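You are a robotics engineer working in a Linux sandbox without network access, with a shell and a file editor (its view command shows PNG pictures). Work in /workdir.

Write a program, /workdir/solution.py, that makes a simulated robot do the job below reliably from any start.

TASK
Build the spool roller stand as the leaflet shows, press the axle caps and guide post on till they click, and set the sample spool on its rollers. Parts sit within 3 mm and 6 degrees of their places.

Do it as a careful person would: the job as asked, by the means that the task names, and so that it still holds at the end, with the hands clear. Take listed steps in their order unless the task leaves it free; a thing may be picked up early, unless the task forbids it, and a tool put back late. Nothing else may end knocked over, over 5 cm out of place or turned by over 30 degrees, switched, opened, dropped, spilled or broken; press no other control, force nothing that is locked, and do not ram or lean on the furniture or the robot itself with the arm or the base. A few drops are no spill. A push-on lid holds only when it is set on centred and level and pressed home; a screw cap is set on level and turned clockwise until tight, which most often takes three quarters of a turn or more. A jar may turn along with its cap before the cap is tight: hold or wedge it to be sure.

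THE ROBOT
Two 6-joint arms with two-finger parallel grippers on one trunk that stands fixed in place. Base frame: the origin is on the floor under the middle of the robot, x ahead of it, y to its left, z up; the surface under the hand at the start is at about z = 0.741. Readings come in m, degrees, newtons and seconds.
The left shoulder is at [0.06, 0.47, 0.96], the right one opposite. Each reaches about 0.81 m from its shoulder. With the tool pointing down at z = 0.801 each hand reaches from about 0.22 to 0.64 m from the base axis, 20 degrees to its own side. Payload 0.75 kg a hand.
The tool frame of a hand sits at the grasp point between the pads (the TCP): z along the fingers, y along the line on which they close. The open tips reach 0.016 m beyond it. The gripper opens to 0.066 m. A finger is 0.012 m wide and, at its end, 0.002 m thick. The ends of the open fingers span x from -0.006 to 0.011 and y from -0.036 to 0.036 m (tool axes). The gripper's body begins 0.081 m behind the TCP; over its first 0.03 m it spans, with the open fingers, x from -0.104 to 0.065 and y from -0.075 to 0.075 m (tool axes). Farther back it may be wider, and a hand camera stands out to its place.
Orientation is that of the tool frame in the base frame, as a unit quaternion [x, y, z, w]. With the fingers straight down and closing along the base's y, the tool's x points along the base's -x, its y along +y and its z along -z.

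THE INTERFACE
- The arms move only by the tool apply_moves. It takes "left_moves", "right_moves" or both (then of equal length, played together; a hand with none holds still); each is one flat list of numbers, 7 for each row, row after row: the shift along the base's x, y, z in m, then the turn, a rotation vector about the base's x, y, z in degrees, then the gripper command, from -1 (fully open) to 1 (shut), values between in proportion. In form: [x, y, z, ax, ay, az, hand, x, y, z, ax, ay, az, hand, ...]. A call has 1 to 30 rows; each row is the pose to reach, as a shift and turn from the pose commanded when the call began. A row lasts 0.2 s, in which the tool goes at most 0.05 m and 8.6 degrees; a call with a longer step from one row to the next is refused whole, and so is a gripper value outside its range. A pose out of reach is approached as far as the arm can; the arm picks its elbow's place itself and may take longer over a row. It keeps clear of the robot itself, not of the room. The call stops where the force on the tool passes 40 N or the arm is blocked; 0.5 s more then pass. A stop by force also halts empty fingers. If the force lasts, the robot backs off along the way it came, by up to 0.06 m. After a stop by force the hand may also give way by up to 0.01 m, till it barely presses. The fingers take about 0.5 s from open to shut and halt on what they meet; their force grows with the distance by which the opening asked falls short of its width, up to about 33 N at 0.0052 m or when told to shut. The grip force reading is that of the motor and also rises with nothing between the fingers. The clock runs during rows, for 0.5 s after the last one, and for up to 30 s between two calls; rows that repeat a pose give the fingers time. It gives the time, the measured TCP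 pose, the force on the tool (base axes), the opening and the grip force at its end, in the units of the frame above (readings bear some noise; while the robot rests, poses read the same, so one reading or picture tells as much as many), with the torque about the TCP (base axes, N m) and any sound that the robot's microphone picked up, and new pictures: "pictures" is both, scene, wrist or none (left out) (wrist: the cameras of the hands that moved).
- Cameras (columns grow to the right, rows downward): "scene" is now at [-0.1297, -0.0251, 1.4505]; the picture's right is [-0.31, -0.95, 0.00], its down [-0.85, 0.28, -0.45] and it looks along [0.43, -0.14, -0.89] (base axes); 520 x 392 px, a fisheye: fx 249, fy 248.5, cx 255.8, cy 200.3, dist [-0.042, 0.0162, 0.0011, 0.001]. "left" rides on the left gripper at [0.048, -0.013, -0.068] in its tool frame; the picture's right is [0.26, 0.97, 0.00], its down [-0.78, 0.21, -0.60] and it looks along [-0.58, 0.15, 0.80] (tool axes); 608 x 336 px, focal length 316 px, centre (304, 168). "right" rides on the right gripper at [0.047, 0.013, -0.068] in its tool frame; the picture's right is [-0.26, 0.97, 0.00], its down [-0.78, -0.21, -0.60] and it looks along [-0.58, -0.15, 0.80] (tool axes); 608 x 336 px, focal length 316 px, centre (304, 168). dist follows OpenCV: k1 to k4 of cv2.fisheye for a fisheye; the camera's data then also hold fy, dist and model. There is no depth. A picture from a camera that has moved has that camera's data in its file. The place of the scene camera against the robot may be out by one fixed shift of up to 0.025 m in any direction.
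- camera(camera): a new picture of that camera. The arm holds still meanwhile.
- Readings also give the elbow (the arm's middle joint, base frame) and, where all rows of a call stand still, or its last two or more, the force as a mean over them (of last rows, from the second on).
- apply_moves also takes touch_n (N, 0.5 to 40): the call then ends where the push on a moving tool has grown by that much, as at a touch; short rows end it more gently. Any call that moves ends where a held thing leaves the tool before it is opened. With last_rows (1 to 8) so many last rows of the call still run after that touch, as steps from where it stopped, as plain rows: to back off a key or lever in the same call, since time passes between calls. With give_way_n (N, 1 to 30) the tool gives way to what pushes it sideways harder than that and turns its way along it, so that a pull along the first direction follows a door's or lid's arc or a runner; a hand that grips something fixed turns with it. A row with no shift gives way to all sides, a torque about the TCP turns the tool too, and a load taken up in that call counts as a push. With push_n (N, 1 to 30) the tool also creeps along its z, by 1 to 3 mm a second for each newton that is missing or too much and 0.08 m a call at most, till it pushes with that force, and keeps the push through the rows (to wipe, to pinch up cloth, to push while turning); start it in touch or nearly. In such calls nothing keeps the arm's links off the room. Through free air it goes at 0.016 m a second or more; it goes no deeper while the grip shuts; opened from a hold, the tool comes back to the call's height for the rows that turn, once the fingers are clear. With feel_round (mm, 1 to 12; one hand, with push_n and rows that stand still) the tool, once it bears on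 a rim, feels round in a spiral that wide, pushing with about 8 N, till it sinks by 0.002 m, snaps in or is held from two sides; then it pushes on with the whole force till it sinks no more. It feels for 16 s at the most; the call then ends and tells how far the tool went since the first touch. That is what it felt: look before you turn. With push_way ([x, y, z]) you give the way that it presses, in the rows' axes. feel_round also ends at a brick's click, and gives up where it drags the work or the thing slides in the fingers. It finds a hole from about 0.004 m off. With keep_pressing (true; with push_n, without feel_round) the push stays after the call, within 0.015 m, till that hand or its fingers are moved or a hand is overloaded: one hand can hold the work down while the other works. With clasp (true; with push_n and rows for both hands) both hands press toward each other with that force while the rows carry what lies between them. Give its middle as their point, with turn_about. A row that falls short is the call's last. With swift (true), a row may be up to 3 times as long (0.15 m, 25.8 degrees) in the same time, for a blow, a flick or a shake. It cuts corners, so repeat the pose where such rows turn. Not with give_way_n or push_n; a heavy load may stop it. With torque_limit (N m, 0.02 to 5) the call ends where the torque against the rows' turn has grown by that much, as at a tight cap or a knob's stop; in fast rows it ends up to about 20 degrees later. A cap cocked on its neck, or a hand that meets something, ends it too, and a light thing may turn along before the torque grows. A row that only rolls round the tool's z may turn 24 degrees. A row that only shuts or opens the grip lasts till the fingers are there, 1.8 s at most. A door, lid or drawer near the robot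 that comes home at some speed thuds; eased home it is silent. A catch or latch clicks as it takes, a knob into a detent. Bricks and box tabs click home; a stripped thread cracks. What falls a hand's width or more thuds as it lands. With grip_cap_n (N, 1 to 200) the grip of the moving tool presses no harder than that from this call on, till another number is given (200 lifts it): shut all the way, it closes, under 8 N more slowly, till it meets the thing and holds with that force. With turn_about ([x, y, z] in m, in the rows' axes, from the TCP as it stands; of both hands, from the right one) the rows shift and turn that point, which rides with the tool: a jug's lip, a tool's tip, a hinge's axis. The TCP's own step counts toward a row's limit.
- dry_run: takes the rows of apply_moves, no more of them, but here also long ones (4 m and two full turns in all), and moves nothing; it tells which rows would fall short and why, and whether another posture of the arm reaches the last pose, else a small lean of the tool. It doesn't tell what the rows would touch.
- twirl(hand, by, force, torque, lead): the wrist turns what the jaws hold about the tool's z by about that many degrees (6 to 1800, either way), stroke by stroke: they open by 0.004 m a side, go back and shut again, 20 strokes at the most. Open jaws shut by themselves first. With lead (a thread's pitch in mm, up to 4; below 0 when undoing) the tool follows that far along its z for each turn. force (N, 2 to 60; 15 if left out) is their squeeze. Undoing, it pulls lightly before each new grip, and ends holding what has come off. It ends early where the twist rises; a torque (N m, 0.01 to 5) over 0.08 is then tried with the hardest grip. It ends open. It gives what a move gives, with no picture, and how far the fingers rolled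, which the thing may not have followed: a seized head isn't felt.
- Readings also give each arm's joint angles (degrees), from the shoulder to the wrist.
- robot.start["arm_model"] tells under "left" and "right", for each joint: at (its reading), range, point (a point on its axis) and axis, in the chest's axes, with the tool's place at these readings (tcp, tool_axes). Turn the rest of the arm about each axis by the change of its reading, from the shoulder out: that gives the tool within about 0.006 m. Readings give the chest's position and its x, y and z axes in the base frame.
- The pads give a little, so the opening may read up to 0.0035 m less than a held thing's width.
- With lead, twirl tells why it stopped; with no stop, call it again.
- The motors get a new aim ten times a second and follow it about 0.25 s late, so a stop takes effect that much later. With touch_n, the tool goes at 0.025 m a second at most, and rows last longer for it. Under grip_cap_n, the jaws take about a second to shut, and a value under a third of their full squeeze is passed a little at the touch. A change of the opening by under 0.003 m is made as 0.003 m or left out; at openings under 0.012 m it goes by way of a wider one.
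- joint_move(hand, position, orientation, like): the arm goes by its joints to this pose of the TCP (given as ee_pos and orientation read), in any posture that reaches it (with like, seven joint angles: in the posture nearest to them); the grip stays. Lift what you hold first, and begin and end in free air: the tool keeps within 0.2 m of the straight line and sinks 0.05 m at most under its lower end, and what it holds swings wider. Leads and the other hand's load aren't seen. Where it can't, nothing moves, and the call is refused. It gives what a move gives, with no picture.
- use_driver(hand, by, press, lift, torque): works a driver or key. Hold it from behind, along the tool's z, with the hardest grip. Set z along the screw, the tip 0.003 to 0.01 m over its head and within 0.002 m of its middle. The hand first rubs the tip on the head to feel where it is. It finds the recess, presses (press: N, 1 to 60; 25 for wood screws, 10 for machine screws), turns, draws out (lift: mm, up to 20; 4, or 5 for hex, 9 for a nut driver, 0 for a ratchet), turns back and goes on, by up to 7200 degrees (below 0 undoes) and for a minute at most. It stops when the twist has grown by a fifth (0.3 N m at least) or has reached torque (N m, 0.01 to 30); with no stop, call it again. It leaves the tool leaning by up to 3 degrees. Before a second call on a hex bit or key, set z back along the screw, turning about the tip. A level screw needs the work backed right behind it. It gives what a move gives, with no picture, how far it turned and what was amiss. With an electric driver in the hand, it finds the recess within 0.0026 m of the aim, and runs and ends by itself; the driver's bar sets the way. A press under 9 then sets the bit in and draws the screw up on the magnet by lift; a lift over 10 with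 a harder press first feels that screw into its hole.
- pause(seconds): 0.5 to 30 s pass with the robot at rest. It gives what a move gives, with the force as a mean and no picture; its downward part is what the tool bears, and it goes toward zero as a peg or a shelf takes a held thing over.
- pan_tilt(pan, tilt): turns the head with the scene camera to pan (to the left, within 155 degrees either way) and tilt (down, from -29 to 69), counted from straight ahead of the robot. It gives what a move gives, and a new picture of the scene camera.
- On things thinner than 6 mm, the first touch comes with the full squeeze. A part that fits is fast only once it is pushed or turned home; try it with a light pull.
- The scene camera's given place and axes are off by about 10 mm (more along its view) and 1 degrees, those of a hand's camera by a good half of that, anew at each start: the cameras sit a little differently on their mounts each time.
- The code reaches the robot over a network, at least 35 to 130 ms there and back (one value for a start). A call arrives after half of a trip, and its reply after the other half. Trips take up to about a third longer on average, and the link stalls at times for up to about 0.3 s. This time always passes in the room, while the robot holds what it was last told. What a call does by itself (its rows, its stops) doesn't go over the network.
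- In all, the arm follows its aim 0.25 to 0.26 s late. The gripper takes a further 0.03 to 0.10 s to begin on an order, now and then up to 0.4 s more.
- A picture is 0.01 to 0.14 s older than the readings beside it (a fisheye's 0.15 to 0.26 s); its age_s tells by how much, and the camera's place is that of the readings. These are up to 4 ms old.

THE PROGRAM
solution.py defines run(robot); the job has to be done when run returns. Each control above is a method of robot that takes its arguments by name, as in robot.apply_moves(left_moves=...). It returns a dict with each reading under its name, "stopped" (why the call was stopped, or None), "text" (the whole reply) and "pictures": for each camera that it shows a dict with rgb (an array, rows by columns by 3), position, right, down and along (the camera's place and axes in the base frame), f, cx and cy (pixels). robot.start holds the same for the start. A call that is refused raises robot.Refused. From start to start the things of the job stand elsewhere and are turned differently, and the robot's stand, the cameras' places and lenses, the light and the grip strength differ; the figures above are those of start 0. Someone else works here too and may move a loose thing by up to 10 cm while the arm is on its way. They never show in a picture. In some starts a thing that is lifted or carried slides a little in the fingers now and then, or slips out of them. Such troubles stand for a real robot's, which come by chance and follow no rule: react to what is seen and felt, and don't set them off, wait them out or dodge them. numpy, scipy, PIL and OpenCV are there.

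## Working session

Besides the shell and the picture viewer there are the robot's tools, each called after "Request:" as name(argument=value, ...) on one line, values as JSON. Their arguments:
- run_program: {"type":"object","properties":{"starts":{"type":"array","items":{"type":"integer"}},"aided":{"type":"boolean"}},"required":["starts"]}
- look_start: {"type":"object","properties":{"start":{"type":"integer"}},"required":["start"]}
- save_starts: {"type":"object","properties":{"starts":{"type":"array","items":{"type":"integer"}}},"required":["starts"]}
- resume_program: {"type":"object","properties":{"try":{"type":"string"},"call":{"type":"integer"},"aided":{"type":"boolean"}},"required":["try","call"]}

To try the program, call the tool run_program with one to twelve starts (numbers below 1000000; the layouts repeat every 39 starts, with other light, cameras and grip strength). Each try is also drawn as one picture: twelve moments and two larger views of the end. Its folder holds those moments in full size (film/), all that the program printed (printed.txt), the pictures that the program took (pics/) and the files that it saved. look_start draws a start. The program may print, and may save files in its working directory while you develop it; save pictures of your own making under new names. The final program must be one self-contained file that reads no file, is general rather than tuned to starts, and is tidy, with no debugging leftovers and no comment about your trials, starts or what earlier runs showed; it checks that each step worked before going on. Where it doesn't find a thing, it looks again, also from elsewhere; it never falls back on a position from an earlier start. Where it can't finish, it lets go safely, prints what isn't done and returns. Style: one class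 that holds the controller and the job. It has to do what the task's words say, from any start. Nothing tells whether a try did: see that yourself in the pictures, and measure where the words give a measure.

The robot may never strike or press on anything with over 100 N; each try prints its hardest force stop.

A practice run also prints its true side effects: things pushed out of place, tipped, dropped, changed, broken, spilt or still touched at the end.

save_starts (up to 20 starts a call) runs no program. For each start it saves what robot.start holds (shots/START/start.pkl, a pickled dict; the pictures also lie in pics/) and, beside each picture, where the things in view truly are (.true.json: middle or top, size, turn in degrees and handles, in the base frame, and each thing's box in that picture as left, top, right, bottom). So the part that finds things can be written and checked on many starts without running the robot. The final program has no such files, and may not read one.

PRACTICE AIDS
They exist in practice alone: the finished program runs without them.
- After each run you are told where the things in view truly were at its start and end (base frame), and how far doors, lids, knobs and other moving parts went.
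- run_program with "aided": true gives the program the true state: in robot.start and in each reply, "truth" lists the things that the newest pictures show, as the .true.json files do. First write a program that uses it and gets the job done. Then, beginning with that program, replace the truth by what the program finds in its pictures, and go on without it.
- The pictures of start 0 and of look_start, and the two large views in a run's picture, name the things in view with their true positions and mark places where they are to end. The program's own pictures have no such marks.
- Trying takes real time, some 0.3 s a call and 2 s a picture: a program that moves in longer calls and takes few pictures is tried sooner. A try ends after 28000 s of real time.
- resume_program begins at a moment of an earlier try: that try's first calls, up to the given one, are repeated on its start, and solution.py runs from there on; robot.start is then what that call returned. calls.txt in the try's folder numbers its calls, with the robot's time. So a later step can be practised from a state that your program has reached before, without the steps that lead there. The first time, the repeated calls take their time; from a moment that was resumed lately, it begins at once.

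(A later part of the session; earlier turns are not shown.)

```bash
cd /workdir; head -c 900 tools/mock.py; echo; cat > /tmp/b.py <<'E'
__name__='x'; exec(open('/workdir/tools/feas3.py').read())
b=builder(20); b.done=6
for n in range(6): b.parts[n].on=b.base; b.parts[n].pose=b.base.pose@STEPS[n].seat
fixed=b.bodies(b.base,*b.loose_parts())
for x,y,a in (.36,-.2,-30),(.36,-.18,-30),(.34,-.2,-45),(.40,-.16,-30),(.42,-.14,-30),(.44,-.12,-30):
  T=pose((x,y,b.table),Z*a*DEG); print([round(float(b.effort(n,T,b.supply(n),99)),1) for n in range(6,12)], overhang(b.outline,apply(T,[-.036,.06,0])),slideway(b.base.pose,T,fixed) is not None)
E
python3 /tmp/b.py
```

```text
import os; exec(open('/workdir/solution.py').read()); os.chdir('/tmp')
class R:
    start=pickle.load(open('/workdir/shots/1/start.pkl','rb'))
    import json,glob; start['truth']=json.load(open(glob.glob('/workdir/shots/1/pics/*scene*.true.json')[0]))['things']
    def joint_move(s,**k): return s.start
    def camera(s,**k): return s.start
    pan_tilt=camera
    def apply_moves(s,**k):
        for h in HANDS:
            if h+'_moves' in k:
                T=[pose()]+[pose(r[:3],r[3:6]*DEG) for r in np.reshape(k[h+'_moves'],(-1,7))]; G=np.array([gap(a,b) for a,b in zip(T,T[1:])])
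                assert len(G)<=30 and norm(G[:,:3],axis=1).max()<.05 and norm(G[:,3:],axis=1).max()<8.6*DEG
        return s.start
run(R()); print('mock ok')

[61.0, inf, inf, 9.4, 0.1, 0.0] 0.026145019178875514 True
[inf, inf, inf, 98.4, 0.1, 0.0] 0.040373271368096965 False
[inf, inf, inf, inf, 0.1, 0.0] 0.025967713365127525 True
[inf, inf, inf, 9.7, 0.1, 0.0] 0.026490552549761473 False
[68.5, 20.1, inf, 10.0, 0.1, 0.0] 0.0266633140634876 False
[inf, inf, inf, 10.4, 0.1, 0.0] 0.02683609387130457 False
```

Request:
run_program(starts=[20,29,9,66,69,70,76,47,52,61,75,43], aided=true)

```text
start 20: the program ran to its end; ended at 1798 s after 1046 calls; force stops 0; side effects: none; picture: runs/103_start20/film.png
truly, at the start (base frame, m): roller stand base middle [0.472, -0.408, 0.743], turned -84.0 degrees; blue bearing middle [0.539, -0.118, 0.751], turned 151.0 degrees; blue bearing middle [0.504, -0.181, 0.751], turned 151.0 degrees; blue bearing middle [0.596, -0.149, 0.751], turned 151.0 degrees; flanged roller middle [0.64, -0.214, 0.753], turned 151.0 degrees; flanged roller middle [0.702, -0.247, 0.753], turned 151.0 degrees; steel axle middle [0.257, -0.471, 0.749], turned -50.0 degrees; small sample spool middle [0.332, -0.55, 0.805], turned -48.0 degrees; black axle cap middle [0.484, -0.059, 0.739], turned 63.0 degrees; black axle cap middle [0.391, -0.17, 0.739], turned 24.0 degrees; filament guide post middle [0.314, -0.294, 0.764], turned -149.0 degrees; axle rack middle [0.296, -0.51, 0.74], turned -138.0 degrees; bearing rack middle [0.614, -0.2, 0.741], turned -119.0 degrees; planet gear middle [0.266, -0.723, 0.743], turned -120.0 degrees; roller stand leaflet middle [0.706, -0.593, 0.863], turned -133.0 degrees; planet gear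 middle [0.185, -0.728, 0.743], turned -134.0 degrees
truly, at the end (base frame, m): roller stand base middle [0.472, -0.408, 0.743], turned -84.0 degrees; blue bearing middle [0.528, -0.366, 0.755], turned 6.0 degrees; blue bearing middle [0.536, -0.438, 0.755], turned -174.0 degrees; blue bearing middle [0.449, -0.374, 0.755], turned 7.0 degrees; blue bearing middle [0.456, -0.445, 0.755], turned -174.0 degrees; flanged roller middle [0.532, -0.401, 0.754], turned -174.0 degrees; flanged roller middle [0.452, -0.409, 0.754], turned -174.0 degrees; steel axle middle [0.385, -0.259, 0.737], turned 27.0 degrees; steel axle middle [0.257, -0.471, 0.749], turned -50.0 degrees; small sample spool middle [0.332, -0.55, 0.805], turned -48.0 degrees; filament guide post middle [0.314, -0.294, 0.764], turned -149.0 degrees; axle rack middle [0.296, -0.51, 0.74], turned -138.0 degrees; planet gear middle [0.266, -0.723, 0.743], turned -120.0 degrees
trouble: 6 the axle cannot be gripped
trouble: 6 the fingers missed the axle
trouble: 6 the fingers missed the axle
trouble: 6 the axle is nowhere to be seen
trouble: 6 the axle cannot be gripped
trouble: 6 the axle cannot be gripped
trouble: 6 the axle cannot be gripped
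trouble: 6 the axle cannot be gripped
trouble: 6 the axle cannot be gripped
trouble: 6 the axle cannot be gripped
trouble: 6 the axle cannot be gripped
Not mounted: axle, axle, axle cap, axle cap, guide post, spool - the axle cannot be gripped
1046 calls 159 pics 1798.4 s; real 2256

start 29: the program ran to its end; ended at 2585 s after 1881 calls; force stops 0; side effects: none; picture: runs/103_start29/film.png
truly, at the start (base frame, m): roller stand base middle [0.394, 0.099, 0.749], turned 90.0 degrees; blue bearing middle [0.427, 0.382, 0.756], turned 173.0 degrees; blue bearing middle [0.418, 0.31, 0.756], turned 173.0 degrees; blue bearing middle [0.491, 0.373, 0.756], turned 173.0 degrees; blue bearing middle [0.482, 0.302, 0.756], turned 173.0 degrees; flanged roller middle [0.556, 0.329, 0.758], turned 173.0 degrees; flanged roller middle [0.626, 0.32, 0.758], turned 173.0 degrees; steel axle middle [0.495, -0.15, 0.754], turned 15.0 degrees; steel axle middle [0.546, -0.134, 0.754], turned 15.0 degrees; small sample spool middle [0.649, -0.1, 0.81], turned 17.0 degrees; filament guide post middle [0.423, -0.053, 0.77], turned -109.0 degrees; bearing rack middle [0.527, 0.333, 0.747], turned -97.0 degrees; axle rack middle [0.598, -0.115, 0.745], turned -73.0 degrees; planet gear middle [0.603, -0.295, 0.749], turned -78.0 degrees
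truly, at the end (base frame, m): roller stand base middle [0.4, 0.014, 0.749], turned -79.0 degrees; blue bearing middle [0.452, 0.061, 0.76], turned 18.0 degrees; blue bearing middle [0.374, 0.045, 0.76], turned 177.0 degrees; flanged roller middle [0.459, 0.026, 0.759], turned 11.0 degrees; flanged roller middle [0.38, 0.011, 0.759], turned -169.0 degrees; steel axle middle [0.459, 0.024, 0.76], turned 11.0 degrees; steel axle middle [0.381, 0.008, 0.76], turned 11.0 degrees; small sample spool middle [0.419, 0.019, 0.83], turned -168.0 degrees; black axle cap middle [0.449, 0.075, 0.759], turned 38.0 degrees; black axle cap middle [0.37, 0.06, 0.759], turned 12.0 degrees; filament guide post middle [0.334, 0.001, 0.776], turned -79.0 degrees; red bearing middle [0.421, -0.525, 0.74], turned -85.0 degrees; ring gear middle [0.51, -0.408, 0.748], turned -85.0 degrees; bearing rack middle [0.526, 0.333, 0.747], turned -97.0 degrees; planet gear middle [0.603, -0.295, 0.749], turned -78.0 degrees; planet gear middle [0.634, -0.368, 0.749], turned -85.0 degrees
trouble: 7 stopped (right hand): the held thing left the tool; the commanded pose is now the measured one
1881 calls 158 pics 2584.5 s; real 3196

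start 9: the program ran to its end; ended at 2939 s after 2190 calls; force stops 3, the hardest at 40 N; side effects: none; picture: runs/103_start9/film.png
truly, at the start (base frame, m): roller stand base middle [0.487, -0.163, 0.762], turned 152.0 degrees; blue bearing middle [0.428, 0.119, 0.77], turned 179.0 degrees; blue bearing middle [0.426, 0.047, 0.77], turned 179.0 degrees; blue bearing middle [0.493, 0.118, 0.77], turned 179.0 degrees; blue bearing middle [0.491, 0.046, 0.77], turned 179.0 degrees; flanged roller middle [0.562, 0.081, 0.772], turned 179.0 degrees; flanged roller middle [0.632, 0.08, 0.772], turned 179.0 degrees; steel axle middle [0.404, -0.384, 0.768], turned -1.0 degrees; steel axle middle [0.457, -0.383, 0.768], turned -1.0 degrees; small sample spool middle [0.565, -0.379, 0.824], turned 1.0 degrees; black axle cap middle [0.368, 0.089, 0.758], turned 122.0 degrees; black axle cap middle [0.386, -0.025, 0.758], turned 109.0 degrees; filament guide post middle [0.387, -0.158, 0.783], turned -60.0 degrees; bearing rack middle [0.532, 0.082, 0.76], turned -91.0 degrees; axle rack middle [0.512, -0.38, 0.759], turned -89.0 degrees
truly, at the end (base frame, m): roller stand base middle [0.37, -0.099, 0.762], turned -119.0 degrees; blue bearing middle [0.44, -0.098, 0.773], turned -24.0 degrees; blue bearing middle [0.404, -0.16, 0.773], turned -29.0 degrees; blue bearing middle [0.37, -0.059, 0.773], turned 128.0 degrees; flanged roller middle [0.422, -0.129, 0.773], turned 150.0 degrees; flanged roller middle [0.352, -0.09, 0.773], turned 151.0 degrees; steel axle middle [0.421, -0.13, 0.773], turned 151.0 degrees; steel axle middle [0.352, -0.091, 0.773], turned -29.0 degrees; small sample spool middle [0.388, -0.108, 0.844], turned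 152.0 degrees; black axle cap middle [0.378, -0.045, 0.773], turned -28.0 degrees; filament guide post middle [0.312, -0.067, 0.789], turned -121.0 degrees; axle rack middle [0.521, -0.377, 0.759], turned -89.0 degrees; ring gear middle [0.412, -0.641, 0.762], turned -95.0 degrees; planet gear middle [0.522, -0.545, 0.762], turned -88.0 degrees; blue t-shirt middle [0.579, 0.484, 0.771], its own corners (two of the hem, then the upper outer ends) [[0.527, 0.465, 0.753], [0.583, 0.489, 0.751], [0.606, 0.419, 0.751], [0.545, 0.602, 0.751]], the middle of its top edge [0.627, 0.515, 0.751], 22% lying open; planet gear middle [0.54, -0.622, 0.762], turned -95.0 degrees
trouble: 6 the axle slipped out of the fingers
trouble: 6 the base does not show where it should be
trouble: 6 the base does not show where it should be
2190 calls 181 pics 2939.3 s; real 3866

start 66: the program ran to its end; ended at 2426 s after 1746 calls; force stops 0; side effects: none; picture: runs/103_start66/film.png
truly, at the start (base frame, m): roller stand base middle [0.486, 0.085, 0.762], turned 168.0 degrees; blue bearing middle [0.394, 0.313, 0.769], turned -167.0 degrees; blue bearing middle [0.41, 0.243, 0.769], turned -167.0 degrees; flanged roller middle [0.47, 0.293, 0.771], turned -167.0 degrees; flanged roller middle [0.539, 0.309, 0.771], turned -167.0 degrees; steel axle middle [0.44, -0.197, 0.767], turned 4.0 degrees; steel axle middle [0.493, -0.192, 0.767], turned 4.0 degrees; small sample spool middle [0.601, -0.179, 0.823], turned 6.0 degrees; filament guide post middle [0.347, -0.073, 0.783], turned -119.0 degrees; axle rack middle [0.548, -0.184, 0.758], turned -84.0 degrees; bearing rack middle [0.441, 0.287, 0.76], turned -77.0 degrees; planet gear middle [0.548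, -0.344, 0.762], turned -77.0 degrees; ring gear middle [0.459, -0.46, 0.761], turned -84.0 degrees; planet gear middle [0.629, -0.35, 0.762], turned -70.0 degrees
truly, at the end (base frame, m): roller stand base middle [0.325, -0.015, 0.762], turned -133.0 degrees; blue bearing middle [0.393, -0.03, 0.773], turned -34.0 degrees; blue bearing middle [0.334, 0.024, 0.773], turned -30.0 degrees; flanged roller middle [0.369, -0.057, 0.772], turned -42.0 degrees; flanged roller middle [0.31, -0.002, 0.772], turned -42.0 degrees; steel axle middle [0.369, -0.057, 0.773], turned -43.0 degrees; steel axle middle [0.31, -0.003, 0.773], turned -43.0 degrees; small sample spool middle [0.341, -0.028, 0.843], turned 137.0 degrees; black axle cap middle [0.404, -0.018, 0.773], turned 139.0 degrees; black axle cap middle [0.345, 0.036, 0.773], turned -47.0 degrees; filament guide post middle [0.276, 0.03, 0.789], turned -132.0 degrees; ring gear middle [0.459, -0.46, 0.761], turned -84.0 degrees; red bearing middle [0.373, -0.58, 0.753], turned -84.0 degrees; bearing rack middle [0.443, 0.289, 0.76], turned -78.0 degrees; planet gear middle [0.548, -0.344, 0.762], turned -77.0 degrees; planet gear middle [0.581, -0.416, 0.762], turned -84.0 degrees
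1746 calls 148 pics 2426.3 s; real 3021

start 69: the program ran to its end; ended at 4337 s after 2881 calls; force stops 5, the hardest at 40 N; side effects: none; picture: runs/103_start69/film.png
truly, at the start (base frame, m): roller stand base middle [0.513, 0.017, 0.755], turned -151.0 degrees; blue bearing middle [0.333, 0.234, 0.763], turned -167.0 degrees; blue bearing middle [0.35, 0.164, 0.763], turned -167.0 degrees; blue bearing middle [0.397, 0.249, 0.763], turned -167.0 degrees; blue bearing middle [0.413, 0.179, 0.763], turned -167.0 degrees; flanged roller middle [0.473, 0.229, 0.765], turned -167.0 degrees; flanged roller middle [0.541, 0.245, 0.765], turned -167.0 degrees; steel axle middle [0.382, -0.213, 0.761], turned 1.0 degrees; steel axle middle [0.435, -0.21, 0.761], turned 1.0 degrees; small sample spool middle [0.543, -0.202, 0.817], turned 3.0 degrees; black axle cap middle [0.27, 0.281, 0.752], turned 90.0 degrees; black axle cap middle [0.348, 0.059, 0.752], turned 92.0 degrees; filament guide post middle [0.308, -0.091, 0.776], turned -126.0 degrees; axle rack middle [0.489, -0.205, 0.752], turned -87.0 degrees; bearing rack middle [0.444, 0.223, 0.753], turned -77.0 degrees; planet gear middle [0.524, -0.402, 0.755], turned -79.0 degrees
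truly, at the end (base frame, m): roller stand base middle [0.319, -0.039, 0.755], turned -89.0 degrees; blue bearing middle [0.378, -0.003, 0.767], turned 17.0 degrees; blue bearing middle [0.298, -0.004, 0.767], turned 11.0 degrees; flanged roller middle [0.379, -0.039, 0.766], turned -177.0 degrees; flanged roller middle [0.299, -0.04, 0.766], turned -178.0 degrees; steel axle middle [0.379, -0.039, 0.767], turned 1.0 degrees; steel axle middle [0.299, -0.041, 0.767], turned 2.0 degrees; small sample spool middle [0.339, -0.04, 0.839], turned 50.0 degrees; black axle cap middle [0.298, 0.012, 0.766], turned 10.0 degrees; black axle cap middle [0.378, 0.013, 0.767], turned 7.0 degrees; filament guide post middle [0.252, -0.041, 0.783], turned -90.0 degrees; ring gear middle [0.429, -0.513, 0.755], turned -86.0 degrees; planet gear middle [0.524, -0.402, 0.755], turned -79.0 degrees; blue t-shirt middle [0.424, 0.623, 0.765], its own corners (two of the hem, then the upper outer ends) [[0.375, 0.597, 0.746], [0.428, 0.63, 0.745], [0.461, 0.564, 0.744], [0.373, 0.735, 0.744]], the middle of its top edge [0.467, 0.661, 0.745], 22% lying open; red bearing middle [0.338, -0.63, 0.746], turned -86.0 degrees; planet gear middle [0.553, -0.475, 0.755], turned -86.0 degrees
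trouble: 8 the axle cap is nowhere to be seen
trouble: 8 the axle cap is nowhere to be seen
trouble: 8 the axle cap is nowhere to be seen
trouble: 8 the axle cap is nowhere to be seen
trouble: 8 the axle cap is nowhere to be seen
trouble: 8 the axle cap is nowhere to be seen
2881 calls 356 pics 4337.2 s; real 5044

start 70: the program ran to its end; ended at 2620 s after 1963 calls; force stops 0; side effects: none; picture: runs/103_start70/film.png
truly, at the start (base frame, m): roller stand base middle [0.602, -0.03, 0.75], turned 93.0 degrees; blue bearing middle [0.429, 0.25, 0.757], turned 177.0 degrees; blue bearing middle [0.425, 0.178, 0.757], turned 177.0 degrees; blue bearing middle [0.494, 0.247, 0.757], turned 177.0 degrees; blue bearing middle [0.49, 0.175, 0.757], turned 177.0 degrees; flanged roller middle [0.562, 0.208, 0.759], turned 177.0 degrees; flanged roller middle [0.632, 0.205, 0.759], turned 177.0 degrees; steel axle middle [0.403, -0.202, 0.755], turned 2.0 degrees; steel axle middle [0.456, -0.199, 0.755], turned 2.0 degrees; small sample spool middle [0.564, -0.189, 0.811], turned 3.0 degrees; black axle cap middle [0.352, 0.276, 0.746], turned 88.0 degrees; black axle cap middle [0.361, 0.102, 0.746], turned 63.0 degrees; filament guide post middle [0.317, -0.17, 0.771], turned -79.0 degrees; axle rack middle [0.511, -0.192, 0.747], turned -87.0 degrees; bearing rack middle [0.532, 0.209, 0.748], turned -93.0 degrees; planet gear middle [0.545, -0.401, 0.75], turned -81.0 degrees
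truly, at the end (base frame, m): roller stand base middle [0.421, 0.016, 0.75], turned -74.0 degrees; blue bearing middle [0.469, 0.066, 0.761], turned -179.0 degrees; flanged roller middle [0.479, 0.031, 0.761], turned 11.0 degrees; flanged roller middle [0.401, 0.01, 0.761], turned -164.0 degrees; steel axle middle [0.479, 0.031, 0.761], turned 18.0 degrees; small sample spool middle [0.44, 0.022, 0.832], turned 15.0 degrees; black axle cap middle [0.465, 0.082, 0.761], turned -168.0 degrees; filament guide post middle [0.356, -0.002, 0.777], turned -74.0 degrees; ring gear middle [0.447, -0.51, 0.749], turned -88.0 degrees; red bearing middle [0.353, -0.623, 0.741], turned -88.0 degrees; planet gear middle [0.545, -0.401, 0.75], turned -81.0 degrees; blue t-shirt middle [0.476, 0.627, 0.759], its own corners (two of the hem, then the upper outer ends) [[0.427, 0.602, 0.741], [0.48, 0.633, 0.739], [0.511, 0.566, 0.739], [0.429, 0.74, 0.739]], the middle of its top edge [0.521, 0.664, 0.739], 22% lying open; planet gear middle [0.573, -0.475, 0.75], turned -88.0 degrees; bearing rack middle [0.532, 0.211, 0.748], turned -93.0 degrees; planet gear middle [0.625, -0.413, 0.75], turned -74.0 degrees; axle rack middle [0.51, -0.193, 0.747], turned -87.0 degrees
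1963 calls 157 pics 2620.5 s; real 3367

start 76: the program ran to its end; ended at 2558 s after 1753 calls; force stops 0; side effects: none; picture: runs/103_start76/film.png
truly, at the start (base frame, m): roller stand base middle [0.45, 0.011, 0.751], turned -141.0 degrees; blue bearing middle [0.351, 0.215, 0.759], turned 177.0 degrees; blue bearing middle [0.42, 0.284, 0.759], turned 177.0 degrees; blue bearing middle [0.416, 0.212, 0.759], turned 177.0 degrees; flanged roller middle [0.488, 0.244, 0.761], turned 177.0 degrees; flanged roller middle [0.558, 0.241, 0.761], turned 177.0 degrees; steel axle middle [0.321, -0.216, 0.757], turned 3.0 degrees; steel axle middle [0.373, -0.211, 0.757], turned 3.0 degrees; small sample spool middle [0.481, -0.198, 0.813], turned 5.0 degrees; filament guide post middle [0.299, 0.009, 0.772], turned -115.0 degrees; bearing rack middle [0.458, 0.246, 0.749], turned -93.0 degrees; roller stand leaflet middle [0.742, 0.116, 0.872], turned -82.0 degrees; axle rack middle [0.428, -0.203, 0.748], turned -85.0 degrees
truly, at the end (base frame, m): roller stand base middle [0.341, 0.0, 0.751], turned -114.0 degrees; blue bearing middle [0.382, -0.057, 0.763], turned -30.0 degrees; blue bearing middle [0.309, -0.024, 0.763], turned -51.0 degrees; flanged roller middle [0.396, -0.025, 0.762], turned -24.0 degrees; flanged roller middle [0.323, 0.008, 0.762], turned -24.0 degrees; steel axle middle [0.396, -0.025, 0.763], turned 156.0 degrees; steel axle middle [0.322, 0.007, 0.763], turned 142.0 degrees; small sample spool middle [0.36, -0.008, 0.833], turned -24.0 degrees; filament guide post middle [0.28, 0.027, 0.779], turned -113.0 degrees; ring gear middle [0.338, -0.486, 0.751], turned -95.0 degrees; planet gear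 middle [0.448, -0.39, 0.751], turned -88.0 degrees; planet gear middle [0.466, -0.467, 0.751], turned -95.0 degrees; red bearing middle [0.231, -0.588, 0.742], turned -95.0 degrees; planet gear middle [0.526, -0.412, 0.751], turned -81.0 degrees; planet carrier middle [0.493, -0.567, 0.748], turned -65.0 degrees; bearing rack middle [0.459, 0.246, 0.749], turned -93.0 degrees
1753 calls 150 pics 2558.2 s; real 3253

start 47: the program ran to its end; ended at 3124 s after 2042 calls; force stops 0; side effects: none; picture: runs/103_start47/film.png
truly, at the start (base frame, m): roller stand base middle [0.42, -0.024, 0.757], turned 151.0 degrees; blue bearing middle [0.372, 0.244, 0.764], turned 174.0 degrees; blue bearing middle [0.436, 0.237, 0.764], turned 174.0 degrees; blue bearing middle [0.429, 0.165, 0.764], turned 174.0 degrees; flanged roller middle [0.502, 0.194, 0.766], turned 174.0 degrees; flanged roller middle [0.572, 0.186, 0.766], turned 174.0 degrees; steel axle middle [0.411, -0.227, 0.762], turned 2.0 degrees; steel axle middle [0.464, -0.223, 0.762], turned 2.0 degrees; small sample spool middle [0.571, -0.212, 0.818], turned 4.0 degrees; black axle cap middle [0.335, 0.324, 0.753], turned 79.0 degrees; filament guide post middle [0.357, -0.192, 0.778], turned -52.0 degrees; bearing rack middle [0.472, 0.197, 0.755], turned -96.0 degrees; axle rack middle [0.518, -0.216, 0.754], turned -86.0 degrees; planet gear middle [0.547, -0.385, 0.757], turned -76.0 degrees
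truly, at the end (base frame, m): roller stand base middle [0.349, 0.006, 0.757], turned -138.0 degrees; blue bearing middle [0.416, -0.015, 0.769], turned -45.0 degrees; flanged roller middle [0.389, -0.039, 0.768], turned -48.0 degrees; flanged roller middle [0.335, 0.021, 0.768], turned -60.0 degrees; steel axle middle [0.389, -0.039, 0.768], turned 132.0 degrees; steel axle middle [0.335, 0.02, 0.768], turned -48.0 degrees; small sample spool middle [0.363, -0.008, 0.839], turned 132.0 degrees; black axle cap middle [0.428, -0.005, 0.768], turned 131.0 degrees; filament guide post middle [0.305, 0.056, 0.784], turned -138.0 degrees; ring gear middle [0.458, -0.502, 0.756], turned -83.0 degrees; blue t-shirt middle [0.391, 0.633, 0.766], its own corners (two of the hem, then the upper outer ends) [[0.344, 0.604, 0.748], [0.394, 0.639, 0.746], [0.431, 0.576, 0.746], [0.334, 0.742, 0.746]], the middle of its top edge [0.432, 0.673, 0.746], 22% lying open; red bearing middle [0.374, -0.623, 0.748], turned -83.0 degrees; planet gear middle [0.547, -0.385, 0.757], turned -76.0 degrees; planet gear middle [0.581, -0.457, 0.757], turned -83.0 degrees; bearing rack middle [0.471, 0.199, 0.755], turned -97.0 degrees; axle rack middle [0.519, -0.216, 0.754], turned -86.0 degrees
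trouble: 6 stopped (right hand): the held thing left the tool; the commanded pose is now the measured one
trouble: 6 stopped in row 3 (right hand): the held thing left the tool; the commanded pose is now the measured one
2042 calls 159 pics 3123.9 s; real 4195

start 52: the program ran to its end; ended at 3108 s after 2644 calls; force stops 0; side effects: none; picture: runs/103_start52/film.png
truly, at the start (base frame, m): roller stand base middle [0.463, -0.055, 0.76], turned -161.0 degrees; blue bearing middle [0.41, 0.187, 0.767], turned 178.0 degrees; blue bearing middle [0.408, 0.115, 0.767], turned 178.0 degrees; blue bearing middle [0.475, 0.185, 0.767], turned 178.0 degrees; blue bearing middle [0.473, 0.113, 0.767], turned 178.0 degrees; flanged roller middle [0.544, 0.147, 0.769], turned 178.0 degrees; flanged roller middle [0.614, 0.145, 0.769], turned 178.0 degrees; steel axle middle [0.433, -0.261, 0.765], turned -2.0 degrees; steel axle middle [0.486, -0.261, 0.765], turned -2.0 degrees; small sample spool middle [0.594, -0.259, 0.821], turned -1.0 degrees; filament guide post middle [0.291, -0.155, 0.781], turned -81.0 degrees; bearing rack middle [0.514, 0.148, 0.758], turned -92.0 degrees; axle rack middle [0.541, -0.259, 0.756], turned -91.0 degrees; planet gear middle [0.524, -0.439, 0.76], turned -86.0 degrees; planet gear middle [0.603, -0.459, 0.76], turned -79.0 degrees; ring gear middle [0.417, -0.539, 0.759], turned -93.0 degrees
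truly, at the end (base frame, m): roller stand base middle [0.398, 0.005, 0.76], turned -77.0 degrees; blue bearing middle [0.449, 0.053, 0.771], turned 29.0 degrees; blue bearing middle [0.371, 0.035, 0.771], turned 27.0 degrees; flanged roller middle [0.457, 0.018, 0.77], turned -164.0 degrees; flanged roller middle [0.379, 0.0, 0.77], turned -167.0 degrees; steel axle middle [0.457, 0.017, 0.771], turned -168.0 degrees; steel axle middle [0.379, -0.002, 0.771], turned -167.0 degrees; small sample spool middle [0.418, 0.009, 0.841], turned 12.0 degrees; black axle cap middle [0.368, 0.05, 0.771], turned 155.0 degrees; black axle cap middle [0.445, 0.068, 0.771], turned 15.0 degrees; filament guide post middle [0.333, -0.01, 0.787], turned -77.0 degrees; ring gear middle [0.417, -0.539, 0.759], turned -93.0 degrees; planet gear middle [0.524, -0.439, 0.76], turned -86.0 degrees; red bearing middle [0.312, -0.643, 0.751], turned -93.0 degrees; planet gear middle [0.545, -0.516, 0.76], turned -93.0 degrees; blue t-shirt middle [0.548, 0.591, 0.769], its own corners (two of the hem, then the upper outer ends) [[0.496, 0.57, 0.75], [0.552, 0.596, 0.749], [0.577, 0.527, 0.748], [0.51, 0.708, 0.749]], the middle of its top edge [0.595, 0.623, 0.749], 22% lying open
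trouble: 6 the axle slipped out of the fingers
trouble: 7 the fingers missed the axle
trouble: 7 the axle slipped out of the fingers
2644 calls 167 pics 3107.8 s; real 4315

start 61: the program ran to its end; ended at 2398 s after 1698 calls; force stops 5, the hardest at 40 N; side effects: none; picture: runs/103_start61/film.png
truly, at the start (base frame, m): roller stand base middle [0.478, -0.092, 0.756], turned 16.0 degrees; blue bearing middle [0.409, 0.18, 0.763], turned 175.0 degrees; blue bearing middle [0.403, 0.108, 0.763], turned 175.0 degrees; blue bearing middle [0.474, 0.175, 0.763], turned 175.0 degrees; blue bearing middle [0.468, 0.103, 0.763], turned 175.0 degrees; flanged roller middle [0.54, 0.133, 0.765], turned 175.0 degrees; flanged roller middle [0.61, 0.128, 0.765], turned 175.0 degrees; steel axle middle [0.392, -0.321, 0.761], turned -5.0 degrees; steel axle middle [0.445, -0.324, 0.761], turned -5.0 degrees; small sample spool middle [0.554, -0.328, 0.817], turned -3.0 degrees; black axle cap middle [0.299, 0.133, 0.752], turned 62.0 degrees; black axle cap middle [0.319, 0.053, 0.752], turned 88.0 degrees; filament guide post middle [0.315, -0.265, 0.777], turned -120.0 degrees; axle rack middle [0.5, -0.325, 0.753], turned -93.0 degrees; bearing rack middle [0.51, 0.136, 0.754], turned -95.0 degrees; planet gear middle [0.46, -0.493, 0.756], turned -89.0 degrees
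truly, at the end (base frame, m): roller stand base middle [0.32, -0.029, 0.756], turned -118.0 degrees; blue bearing middle [0.389, -0.026, 0.767], turned -13.0 degrees; blue bearing middle [0.319, 0.012, 0.767], turned 125.0 degrees; flanged roller middle [0.373, -0.058, 0.767], turned -28.0 degrees; flanged roller middle [0.302, -0.02, 0.767], turned 152.0 degrees; steel axle middle [0.372, -0.058, 0.767], turned 152.0 degrees; steel axle middle [0.302, -0.02, 0.767], turned -27.0 degrees; small sample spool middle [0.338, -0.037, 0.838], turned 153.0 degrees; black axle cap middle [0.326, 0.026, 0.767], turned 146.0 degrees; black axle cap middle [0.397, -0.011, 0.767], turned 152.0 degrees; filament guide post middle [0.261, 0.003, 0.783], turned -118.0 degrees; planet gear middle [0.46, -0.493, 0.756], turned -89.0 degrees; ring gear middle [0.349, -0.588, 0.755], turned -96.0 degrees; blue t-shirt middle [0.526, 0.535, 0.765], its own corners (two of the hem, then the upper outer ends) [[0.474, 0.517, 0.746], [0.531, 0.541, 0.745], [0.553, 0.471, 0.744], [0.494, 0.654, 0.745]], the middle of its top edge [0.575, 0.566, 0.745], 22% lying open; axle rack middle [0.499, -0.325, 0.753], turned -93.0 degrees; planet gear middle [0.478, -0.57, 0.756], turned -96.0 degrees
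1698 calls 145 pics 2397.9 s; real 2954

start 75: the program ran to its end; ended at 3928 s after 3301 calls; force stops 1, the hardest at 40 N; side effects: rs roller is still touched; picture: runs/103_start75/film.png
truly, at the start (base frame, m): roller stand base middle [0.573, 0.004, 0.762], turned -178.0 degrees; blue bearing middle [0.441, 0.24, 0.77], turned -164.0 degrees; blue bearing middle [0.461, 0.171, 0.77], turned -164.0 degrees; blue bearing middle [0.503, 0.258, 0.77], turned -164.0 degrees; blue bearing middle [0.523, 0.188, 0.77], turned -164.0 degrees; flanged roller middle [0.581, 0.242, 0.772], turned -164.0 degrees; flanged roller middle [0.648, 0.262, 0.772], turned -164.0 degrees; steel axle middle [0.384, -0.232, 0.768], turned -2.0 degrees; steel axle middle [0.437, -0.232, 0.768], turned -2.0 degrees; small sample spool middle [0.545, -0.228, 0.824], turned 0.0 degrees; black axle cap middle [0.361, 0.256, 0.759], turned 91.0 degrees; black axle cap middle [0.346, 0.205, 0.759], turned 97.0 degrees; filament guide post middle [0.377, -0.067, 0.783], turned -68.0 degrees; axle rack middle [0.492, -0.229, 0.759], turned -90.0 degrees; bearing rack middle [0.552, 0.234, 0.76], turned -74.0 degrees; planet gear middle [0.58, -0.392, 0.762], turned -83.0 degrees
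truly, at the end (base frame, m): roller stand base middle [0.395, 0.036, 0.762], turned -89.0 degrees; blue bearing middle [0.454, 0.073, 0.774], turned 20.0 degrees; blue bearing middle [0.455, 0.002, 0.774], turned -66.0 degrees; blue bearing middle [0.374, 0.072, 0.774], turned 21.0 degrees; blue bearing middle [0.375, 0.001, 0.774], turned -73.0 degrees; flanged roller middle [0.454, 0.037, 0.773], turned -178.0 degrees; flanged roller middle [0.374, 0.036, 0.773], turned -178.0 degrees; steel axle middle [0.455, 0.034, 0.774], turned 1.0 degrees; steel axle middle [0.375, 0.02, 0.774], turned 2.0 degrees; small sample spool middle [0.555, -0.226, 0.824], turned -180.0 degrees; black axle cap middle [0.346, 0.205, 0.759], turned 97.0 degrees; filament guide post middle [0.517, -0.122, 0.783], turned -119.0 degrees; bearing rack middle [0.549, 0.238, 0.76], turned -75.0 degrees; axle rack middle [0.498, -0.227, 0.759], turned -90.0 degrees
trouble: 6 the axle slipped out of the fingers
trouble: 7 stopped (right hand): the held thing left the tool; the commanded pose is now the measured one
EXC TimeoutError() ['build:2027', 'persist:2005', 'mount:1980', 'press_home:1697', 'press_axle:1650', 'approach:1442', 'glide:1023', 'drive:2094', 'drive:998', 'hop:985', 'aim_at:955']
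3301 calls 142 pics 3928.3 s; real 6429

start 43: the program ran to its end; ended at 4081 s after 2719 calls; force stops 5, the hardest at 40 N; side effects: none; picture: runs/103_start43/film.png
truly, at the start (base frame, m): roller stand base middle [0.408, 0.015, 0.749], turned 90.0 degrees; blue bearing middle [0.335, 0.212, 0.757], turned 179.0 degrees; blue bearing middle [0.333, 0.14, 0.757], turned 179.0 degrees; blue bearing middle [0.4, 0.21, 0.757], turned 179.0 degrees; blue bearing middle [0.398, 0.138, 0.757], turned 179.0 degrees; flanged roller middle [0.469, 0.173, 0.759], turned 179.0 degrees; flanged roller middle [0.539, 0.172, 0.759], turned 179.0 degrees; steel axle middle [0.391, -0.167, 0.755], turned -15.0 degrees; steel axle middle [0.443, -0.18, 0.755], turned -15.0 degrees; small sample spool middle [0.548, -0.202, 0.811], turned -13.0 degrees; filament guide post middle [0.301, -0.159, 0.77], turned -100.0 degrees; bearing rack middle [0.439, 0.174, 0.747], turned -91.0 degrees; axle rack middle [0.497, -0.19, 0.746], turned -103.0 degrees
truly, at the end (base frame, m): roller stand base middle [0.395, 0.024, 0.749], turned -86.0 degrees; flanged roller middle [0.455, 0.029, 0.76], turned -176.0 degrees; flanged roller middle [0.375, 0.023, 0.76], turned -175.0 degrees; small sample spool middle [0.553, -0.203, 0.811], turned 167.0 degrees; filament guide post middle [0.275, -0.201, 0.77], turned -120.0 degrees; ring gear middle [0.422, -0.55, 0.749], turned -87.0 degrees; blue t-shirt middle [0.431, 0.587, 0.759], its own corners (two of the hem, then the upper outer ends) [[0.382, 0.561, 0.74], [0.435, 0.593, 0.739], [0.467, 0.527, 0.738], [0.381, 0.699, 0.738]], the middle of its top edge [0.475, 0.624, 0.739], 22% lying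 open; planet gear middle [0.518, -0.44, 0.749], turned -80.0 degrees; planet gear middle [0.547, -0.514, 0.749], turned -87.0 degrees; red bearing middle [0.33, -0.665, 0.74], turned -87.0 degrees; bearing rack middle [0.439, 0.176, 0.747], turned -92.0 degrees; planet gear middle [0.599, -0.451, 0.749], turned -73.0 degrees; axle rack middle [0.498, -0.189, 0.746], turned -103.0 degrees; planet carrier middle [0.587, -0.609, 0.746], turned -57.0 degrees
trouble: 7 the fingers missed the axle
trouble: 7 the axle slipped out of the fingers
trouble: 8 the axle cap is nowhere to be seen
trouble: 8 the axle cap is nowhere to be seen
trouble: 8 the axle cap is nowhere to be seen
trouble: 8 the axle cap is nowhere to be seen
trouble: 8 the axle cap is nowhere to be seen
trouble: 8 the axle cap is nowhere to be seen
Not mounted: axle cap, axle cap, guide post, spool - the axle cap is nowhere to be seen
2719 calls 333 pics 4081.2 s; real 4542
```

```bash
cd /workdir; for s in 29 9 66 69 70 76 47 52 61 43; do echo "== $s snaps $(grep -c 'heard: snap' runs/103_start$s/ev.txt)"; n=$(grep -m1 '> mount 8' runs/103_start$s/ev.txt | awk '{print $1}'); tools/ov.sh 103_start$s $n | sed 's/axle cap/cap/g; s/[0-9]* > refind cap;[0-9]* !cap is nowhere to be seen;/N/g; s/s[45] [^;]*;//g' | cut -c1-520; done
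```

```text
== 29 snaps 3
s7 [0 -.3 -.3] .6;1491 Ll;s8 [-1.8 .2 -.6] .7;1546 P8;4xv12 .2;1569 heard: snap;1xv16 -2.3;s8 [.2 0 -.4] .3;1616 Ll;s9 [-1.6 0 -.5] .8;1662 P9;4xv12 .5;1681 heard: snap;1xv16 -1.9;s9 [.2 0 -.4] .4;1717 Lr;s10 [-.4 .1 1.9] .6;1757 P10;1781 heard: snap;s10 [-.1 -.2 .3] .5;1837 Lr;s11 [-.9 0 -.4] .3;
== 9 snaps 3
s7 [0 .5 .1] .6;1777 Ll;s8 [-1 .7 1.9] 2.1;1819 P8;4xv12 .3;1836 heard: snap;1xv15 -1.8;1882 Ll;s9 [-1.5 -.2 -.3] .5;1920 P9;4xv12 .4;1938 heard: snap;1xv18 -1;1960 > slide_base;2019 Lr;s10 [1 0 1.4] 1.6;2067 P10;2092 heard: snap;s10 [.3 -.2 .1] 2.1;2146 Lr;s11 [-.4 .1 -.7] .7;
== 66 snaps 3
s7 [-.1 .4 -.3] .2;1273 > move_to_spot cap;1320 Ll;s8 [-1.4 .1 -.8] 1;1366 P8;4xv13 .5;1388 heard: snap;1xv20 -.9;s8 [.1 .2 -.3] 1.1;1421 > move_to_spot cap;1469 Ll;s9 [-1.2 -.2 .3] .4;1515 P9;4xv13 .5;1541 heard: snap;1xv20 -.9;s9 [-.1 .1 -.1] 1.5;1576 Lr;s10 [.8 .5 1.6] .5;1624 P10;1651 heard: snap;s10 [.1 .2 .3] .8;1697 Lr;s11 [-1.2 .9 -.4] .2;
== 69 snaps 3
s7 [0 -.8 .6] .1;1681 Ll;NNNNN2275 > refind cap;2308 > move_to_spot guide post;2345 > slide_base;N2498 > refind cap;s8 [-1.3 .2 -.2] .8;2513 P8;3xv8 1.9;2531 heard: snap;1xv13 -.1;s8 [-.2 .2 -.2] .5;2558 > move_to_spot cap;2611 Ll;s9 [-1.2 .8 .2] 1.4;2655 P9;4xv13 .5;2674 heard: snap;1xv19 -1.2;2714 Lr;s10 [-.3 .5 2] .3;2758 P10;2781 heard: snap;s10 [-.2 .1 .2] .2;2841 Lr;s11 [.7 .2 .6] 3.6;
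== 70 snaps 3
s7 [.1 .1 .4] 1.6;1582 Ll;s8 [-1.7 0 -.8] 1;1623 P8;3xv8 2.2;1641 heard: snap;1xv10 -.4;s8 [-.1 .2 -.6] 1.4;1686 Ll;s9 [-1.5 1 0] 2.2;1738 P9;3xv8 2.2;1755 heard: snap;1xv10 -0;s9 [-.2 .3 -.5] 1.1;1791 Lr;s10 [.8 .4 1.7] .5;1838 P10;1866 heard: snap;s10 [.1 .2 .1] .3;1919 Lr;s11 [-.1 .3 -.8] .4;
== 76 snaps 3
s7 [0 .8 .8] .9;1382 Ll;s8 [-1.5 -.1 -1] .5;1428 P8;4xv10 .7;1445 heard: snap;1xv16 -.9;s8 [-.3 0 -.6] .7;1484 Ll;s9 [-1.5 -.1 .1] .2;1528 P9;4xv10 .6;1546 heard: snap;1xv16 -1;s9 [0 .2 -.9] .3;1581 Ll;s10 [.7 .2 1.6] 1;1620 P10;1648 heard: snap;s10 [.1 .4 .2] .5;1705 Lr;s11 [.3 .2 -.9] .4;
== 47 snaps 3
s7 [0 -.1 .2] 1.3;1647 Ll;s8 [-2.2 .2 -.1] 1;1690 P8;4xv10 .8;1713 heard: snap;1xv16 -.8;s8 [-.2 .1 -.2] 1.2;1764 Ll;s9 [-1.4 .6 1.7] 2.2;1808 P9;4xv12 .8;1824 heard: snap;1xv16 -.8;s9 [-.4 -.2 -.7] .8;1860 Lr;s10 [1.1 .2 1.6] .9;1909 P10;1941 heard: snap;s10 [.2 -.1 0] 1.2;1998 Lr;s11 [-.6 .7 -.4] .1;
== 52 snaps 3
s7 [.1 -.2 .3] .5;2261 Ll;s8 [-1.9 .1 -.6] 1.4;2302 P8;4xv13 .4;2321 heard: snap;1xv17 -1.2;s8 [-.2 .2 -.7] .4;2373 Ll;s9 [-1.6 .7 -.3] 2.4;2415 P9;4xv13 .4;2433 heard: snap;1xv16 -2.2;s9 [.3 .2 -.4] 1;2472 Lr;s10 [-.3 0 1.6] .6;2516 P10;2545 heard: snap;s10 [-.1 0 .2] .7;2602 Lr;s11 [-.1 0 -.6] 0;
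== 61 snaps 3
s7 [-.2 .1 -.2] 1.1;1323 Ll;s8 [-1.7 -.2 -.2] 1.4;1370 P8;3xv5 1.4;1388 heard: snap;1xv10 -.2;s8 [0 -.1 -.1] 1.4;1432 Ll;s9 [-1.5 .4 -.1] 2.1;1472 P9;3xv7 1.7;1492 heard: snap;1xv10 -.2;s9 [-.2 .2 -.2] 1.1;1530 Lr;s10 [-.5 .2 1.6] .6;1574 P10;1599 heard: snap;s10 [0 .1 .6] 1.1;1651 Lr;s11 [-.7 -.2 -.4] .1;
== 43 snaps 0
s7 [0 -.1 .7] 0;1685 > move_to_spot cap;1738 Ll;1795 > refind cap;1822 Ll;1877 > refind cap;1903 Ll;1961 > refind cap;1992 Ll;2050 > refind cap;2075 Ll;NNNNNN
```

```bash
cd /workdir; ls; wc -l src/*; ls tries 2>/dev/null | tail -30
```

```text
build.sh
pics
runs
shots
solution.py
src
start0
tools
v
    74 src/10_head.py
   103 src/20_arm.py
   106 src/30_solids.py
   224 src/40_parts.py
   279 src/50_vision.py
   114 src/60_plan.py
   173 src/70_control.py
   266 src/72_look.py
   484 src/74_handle.py
   215 src/76_job.py
  2038 total
```

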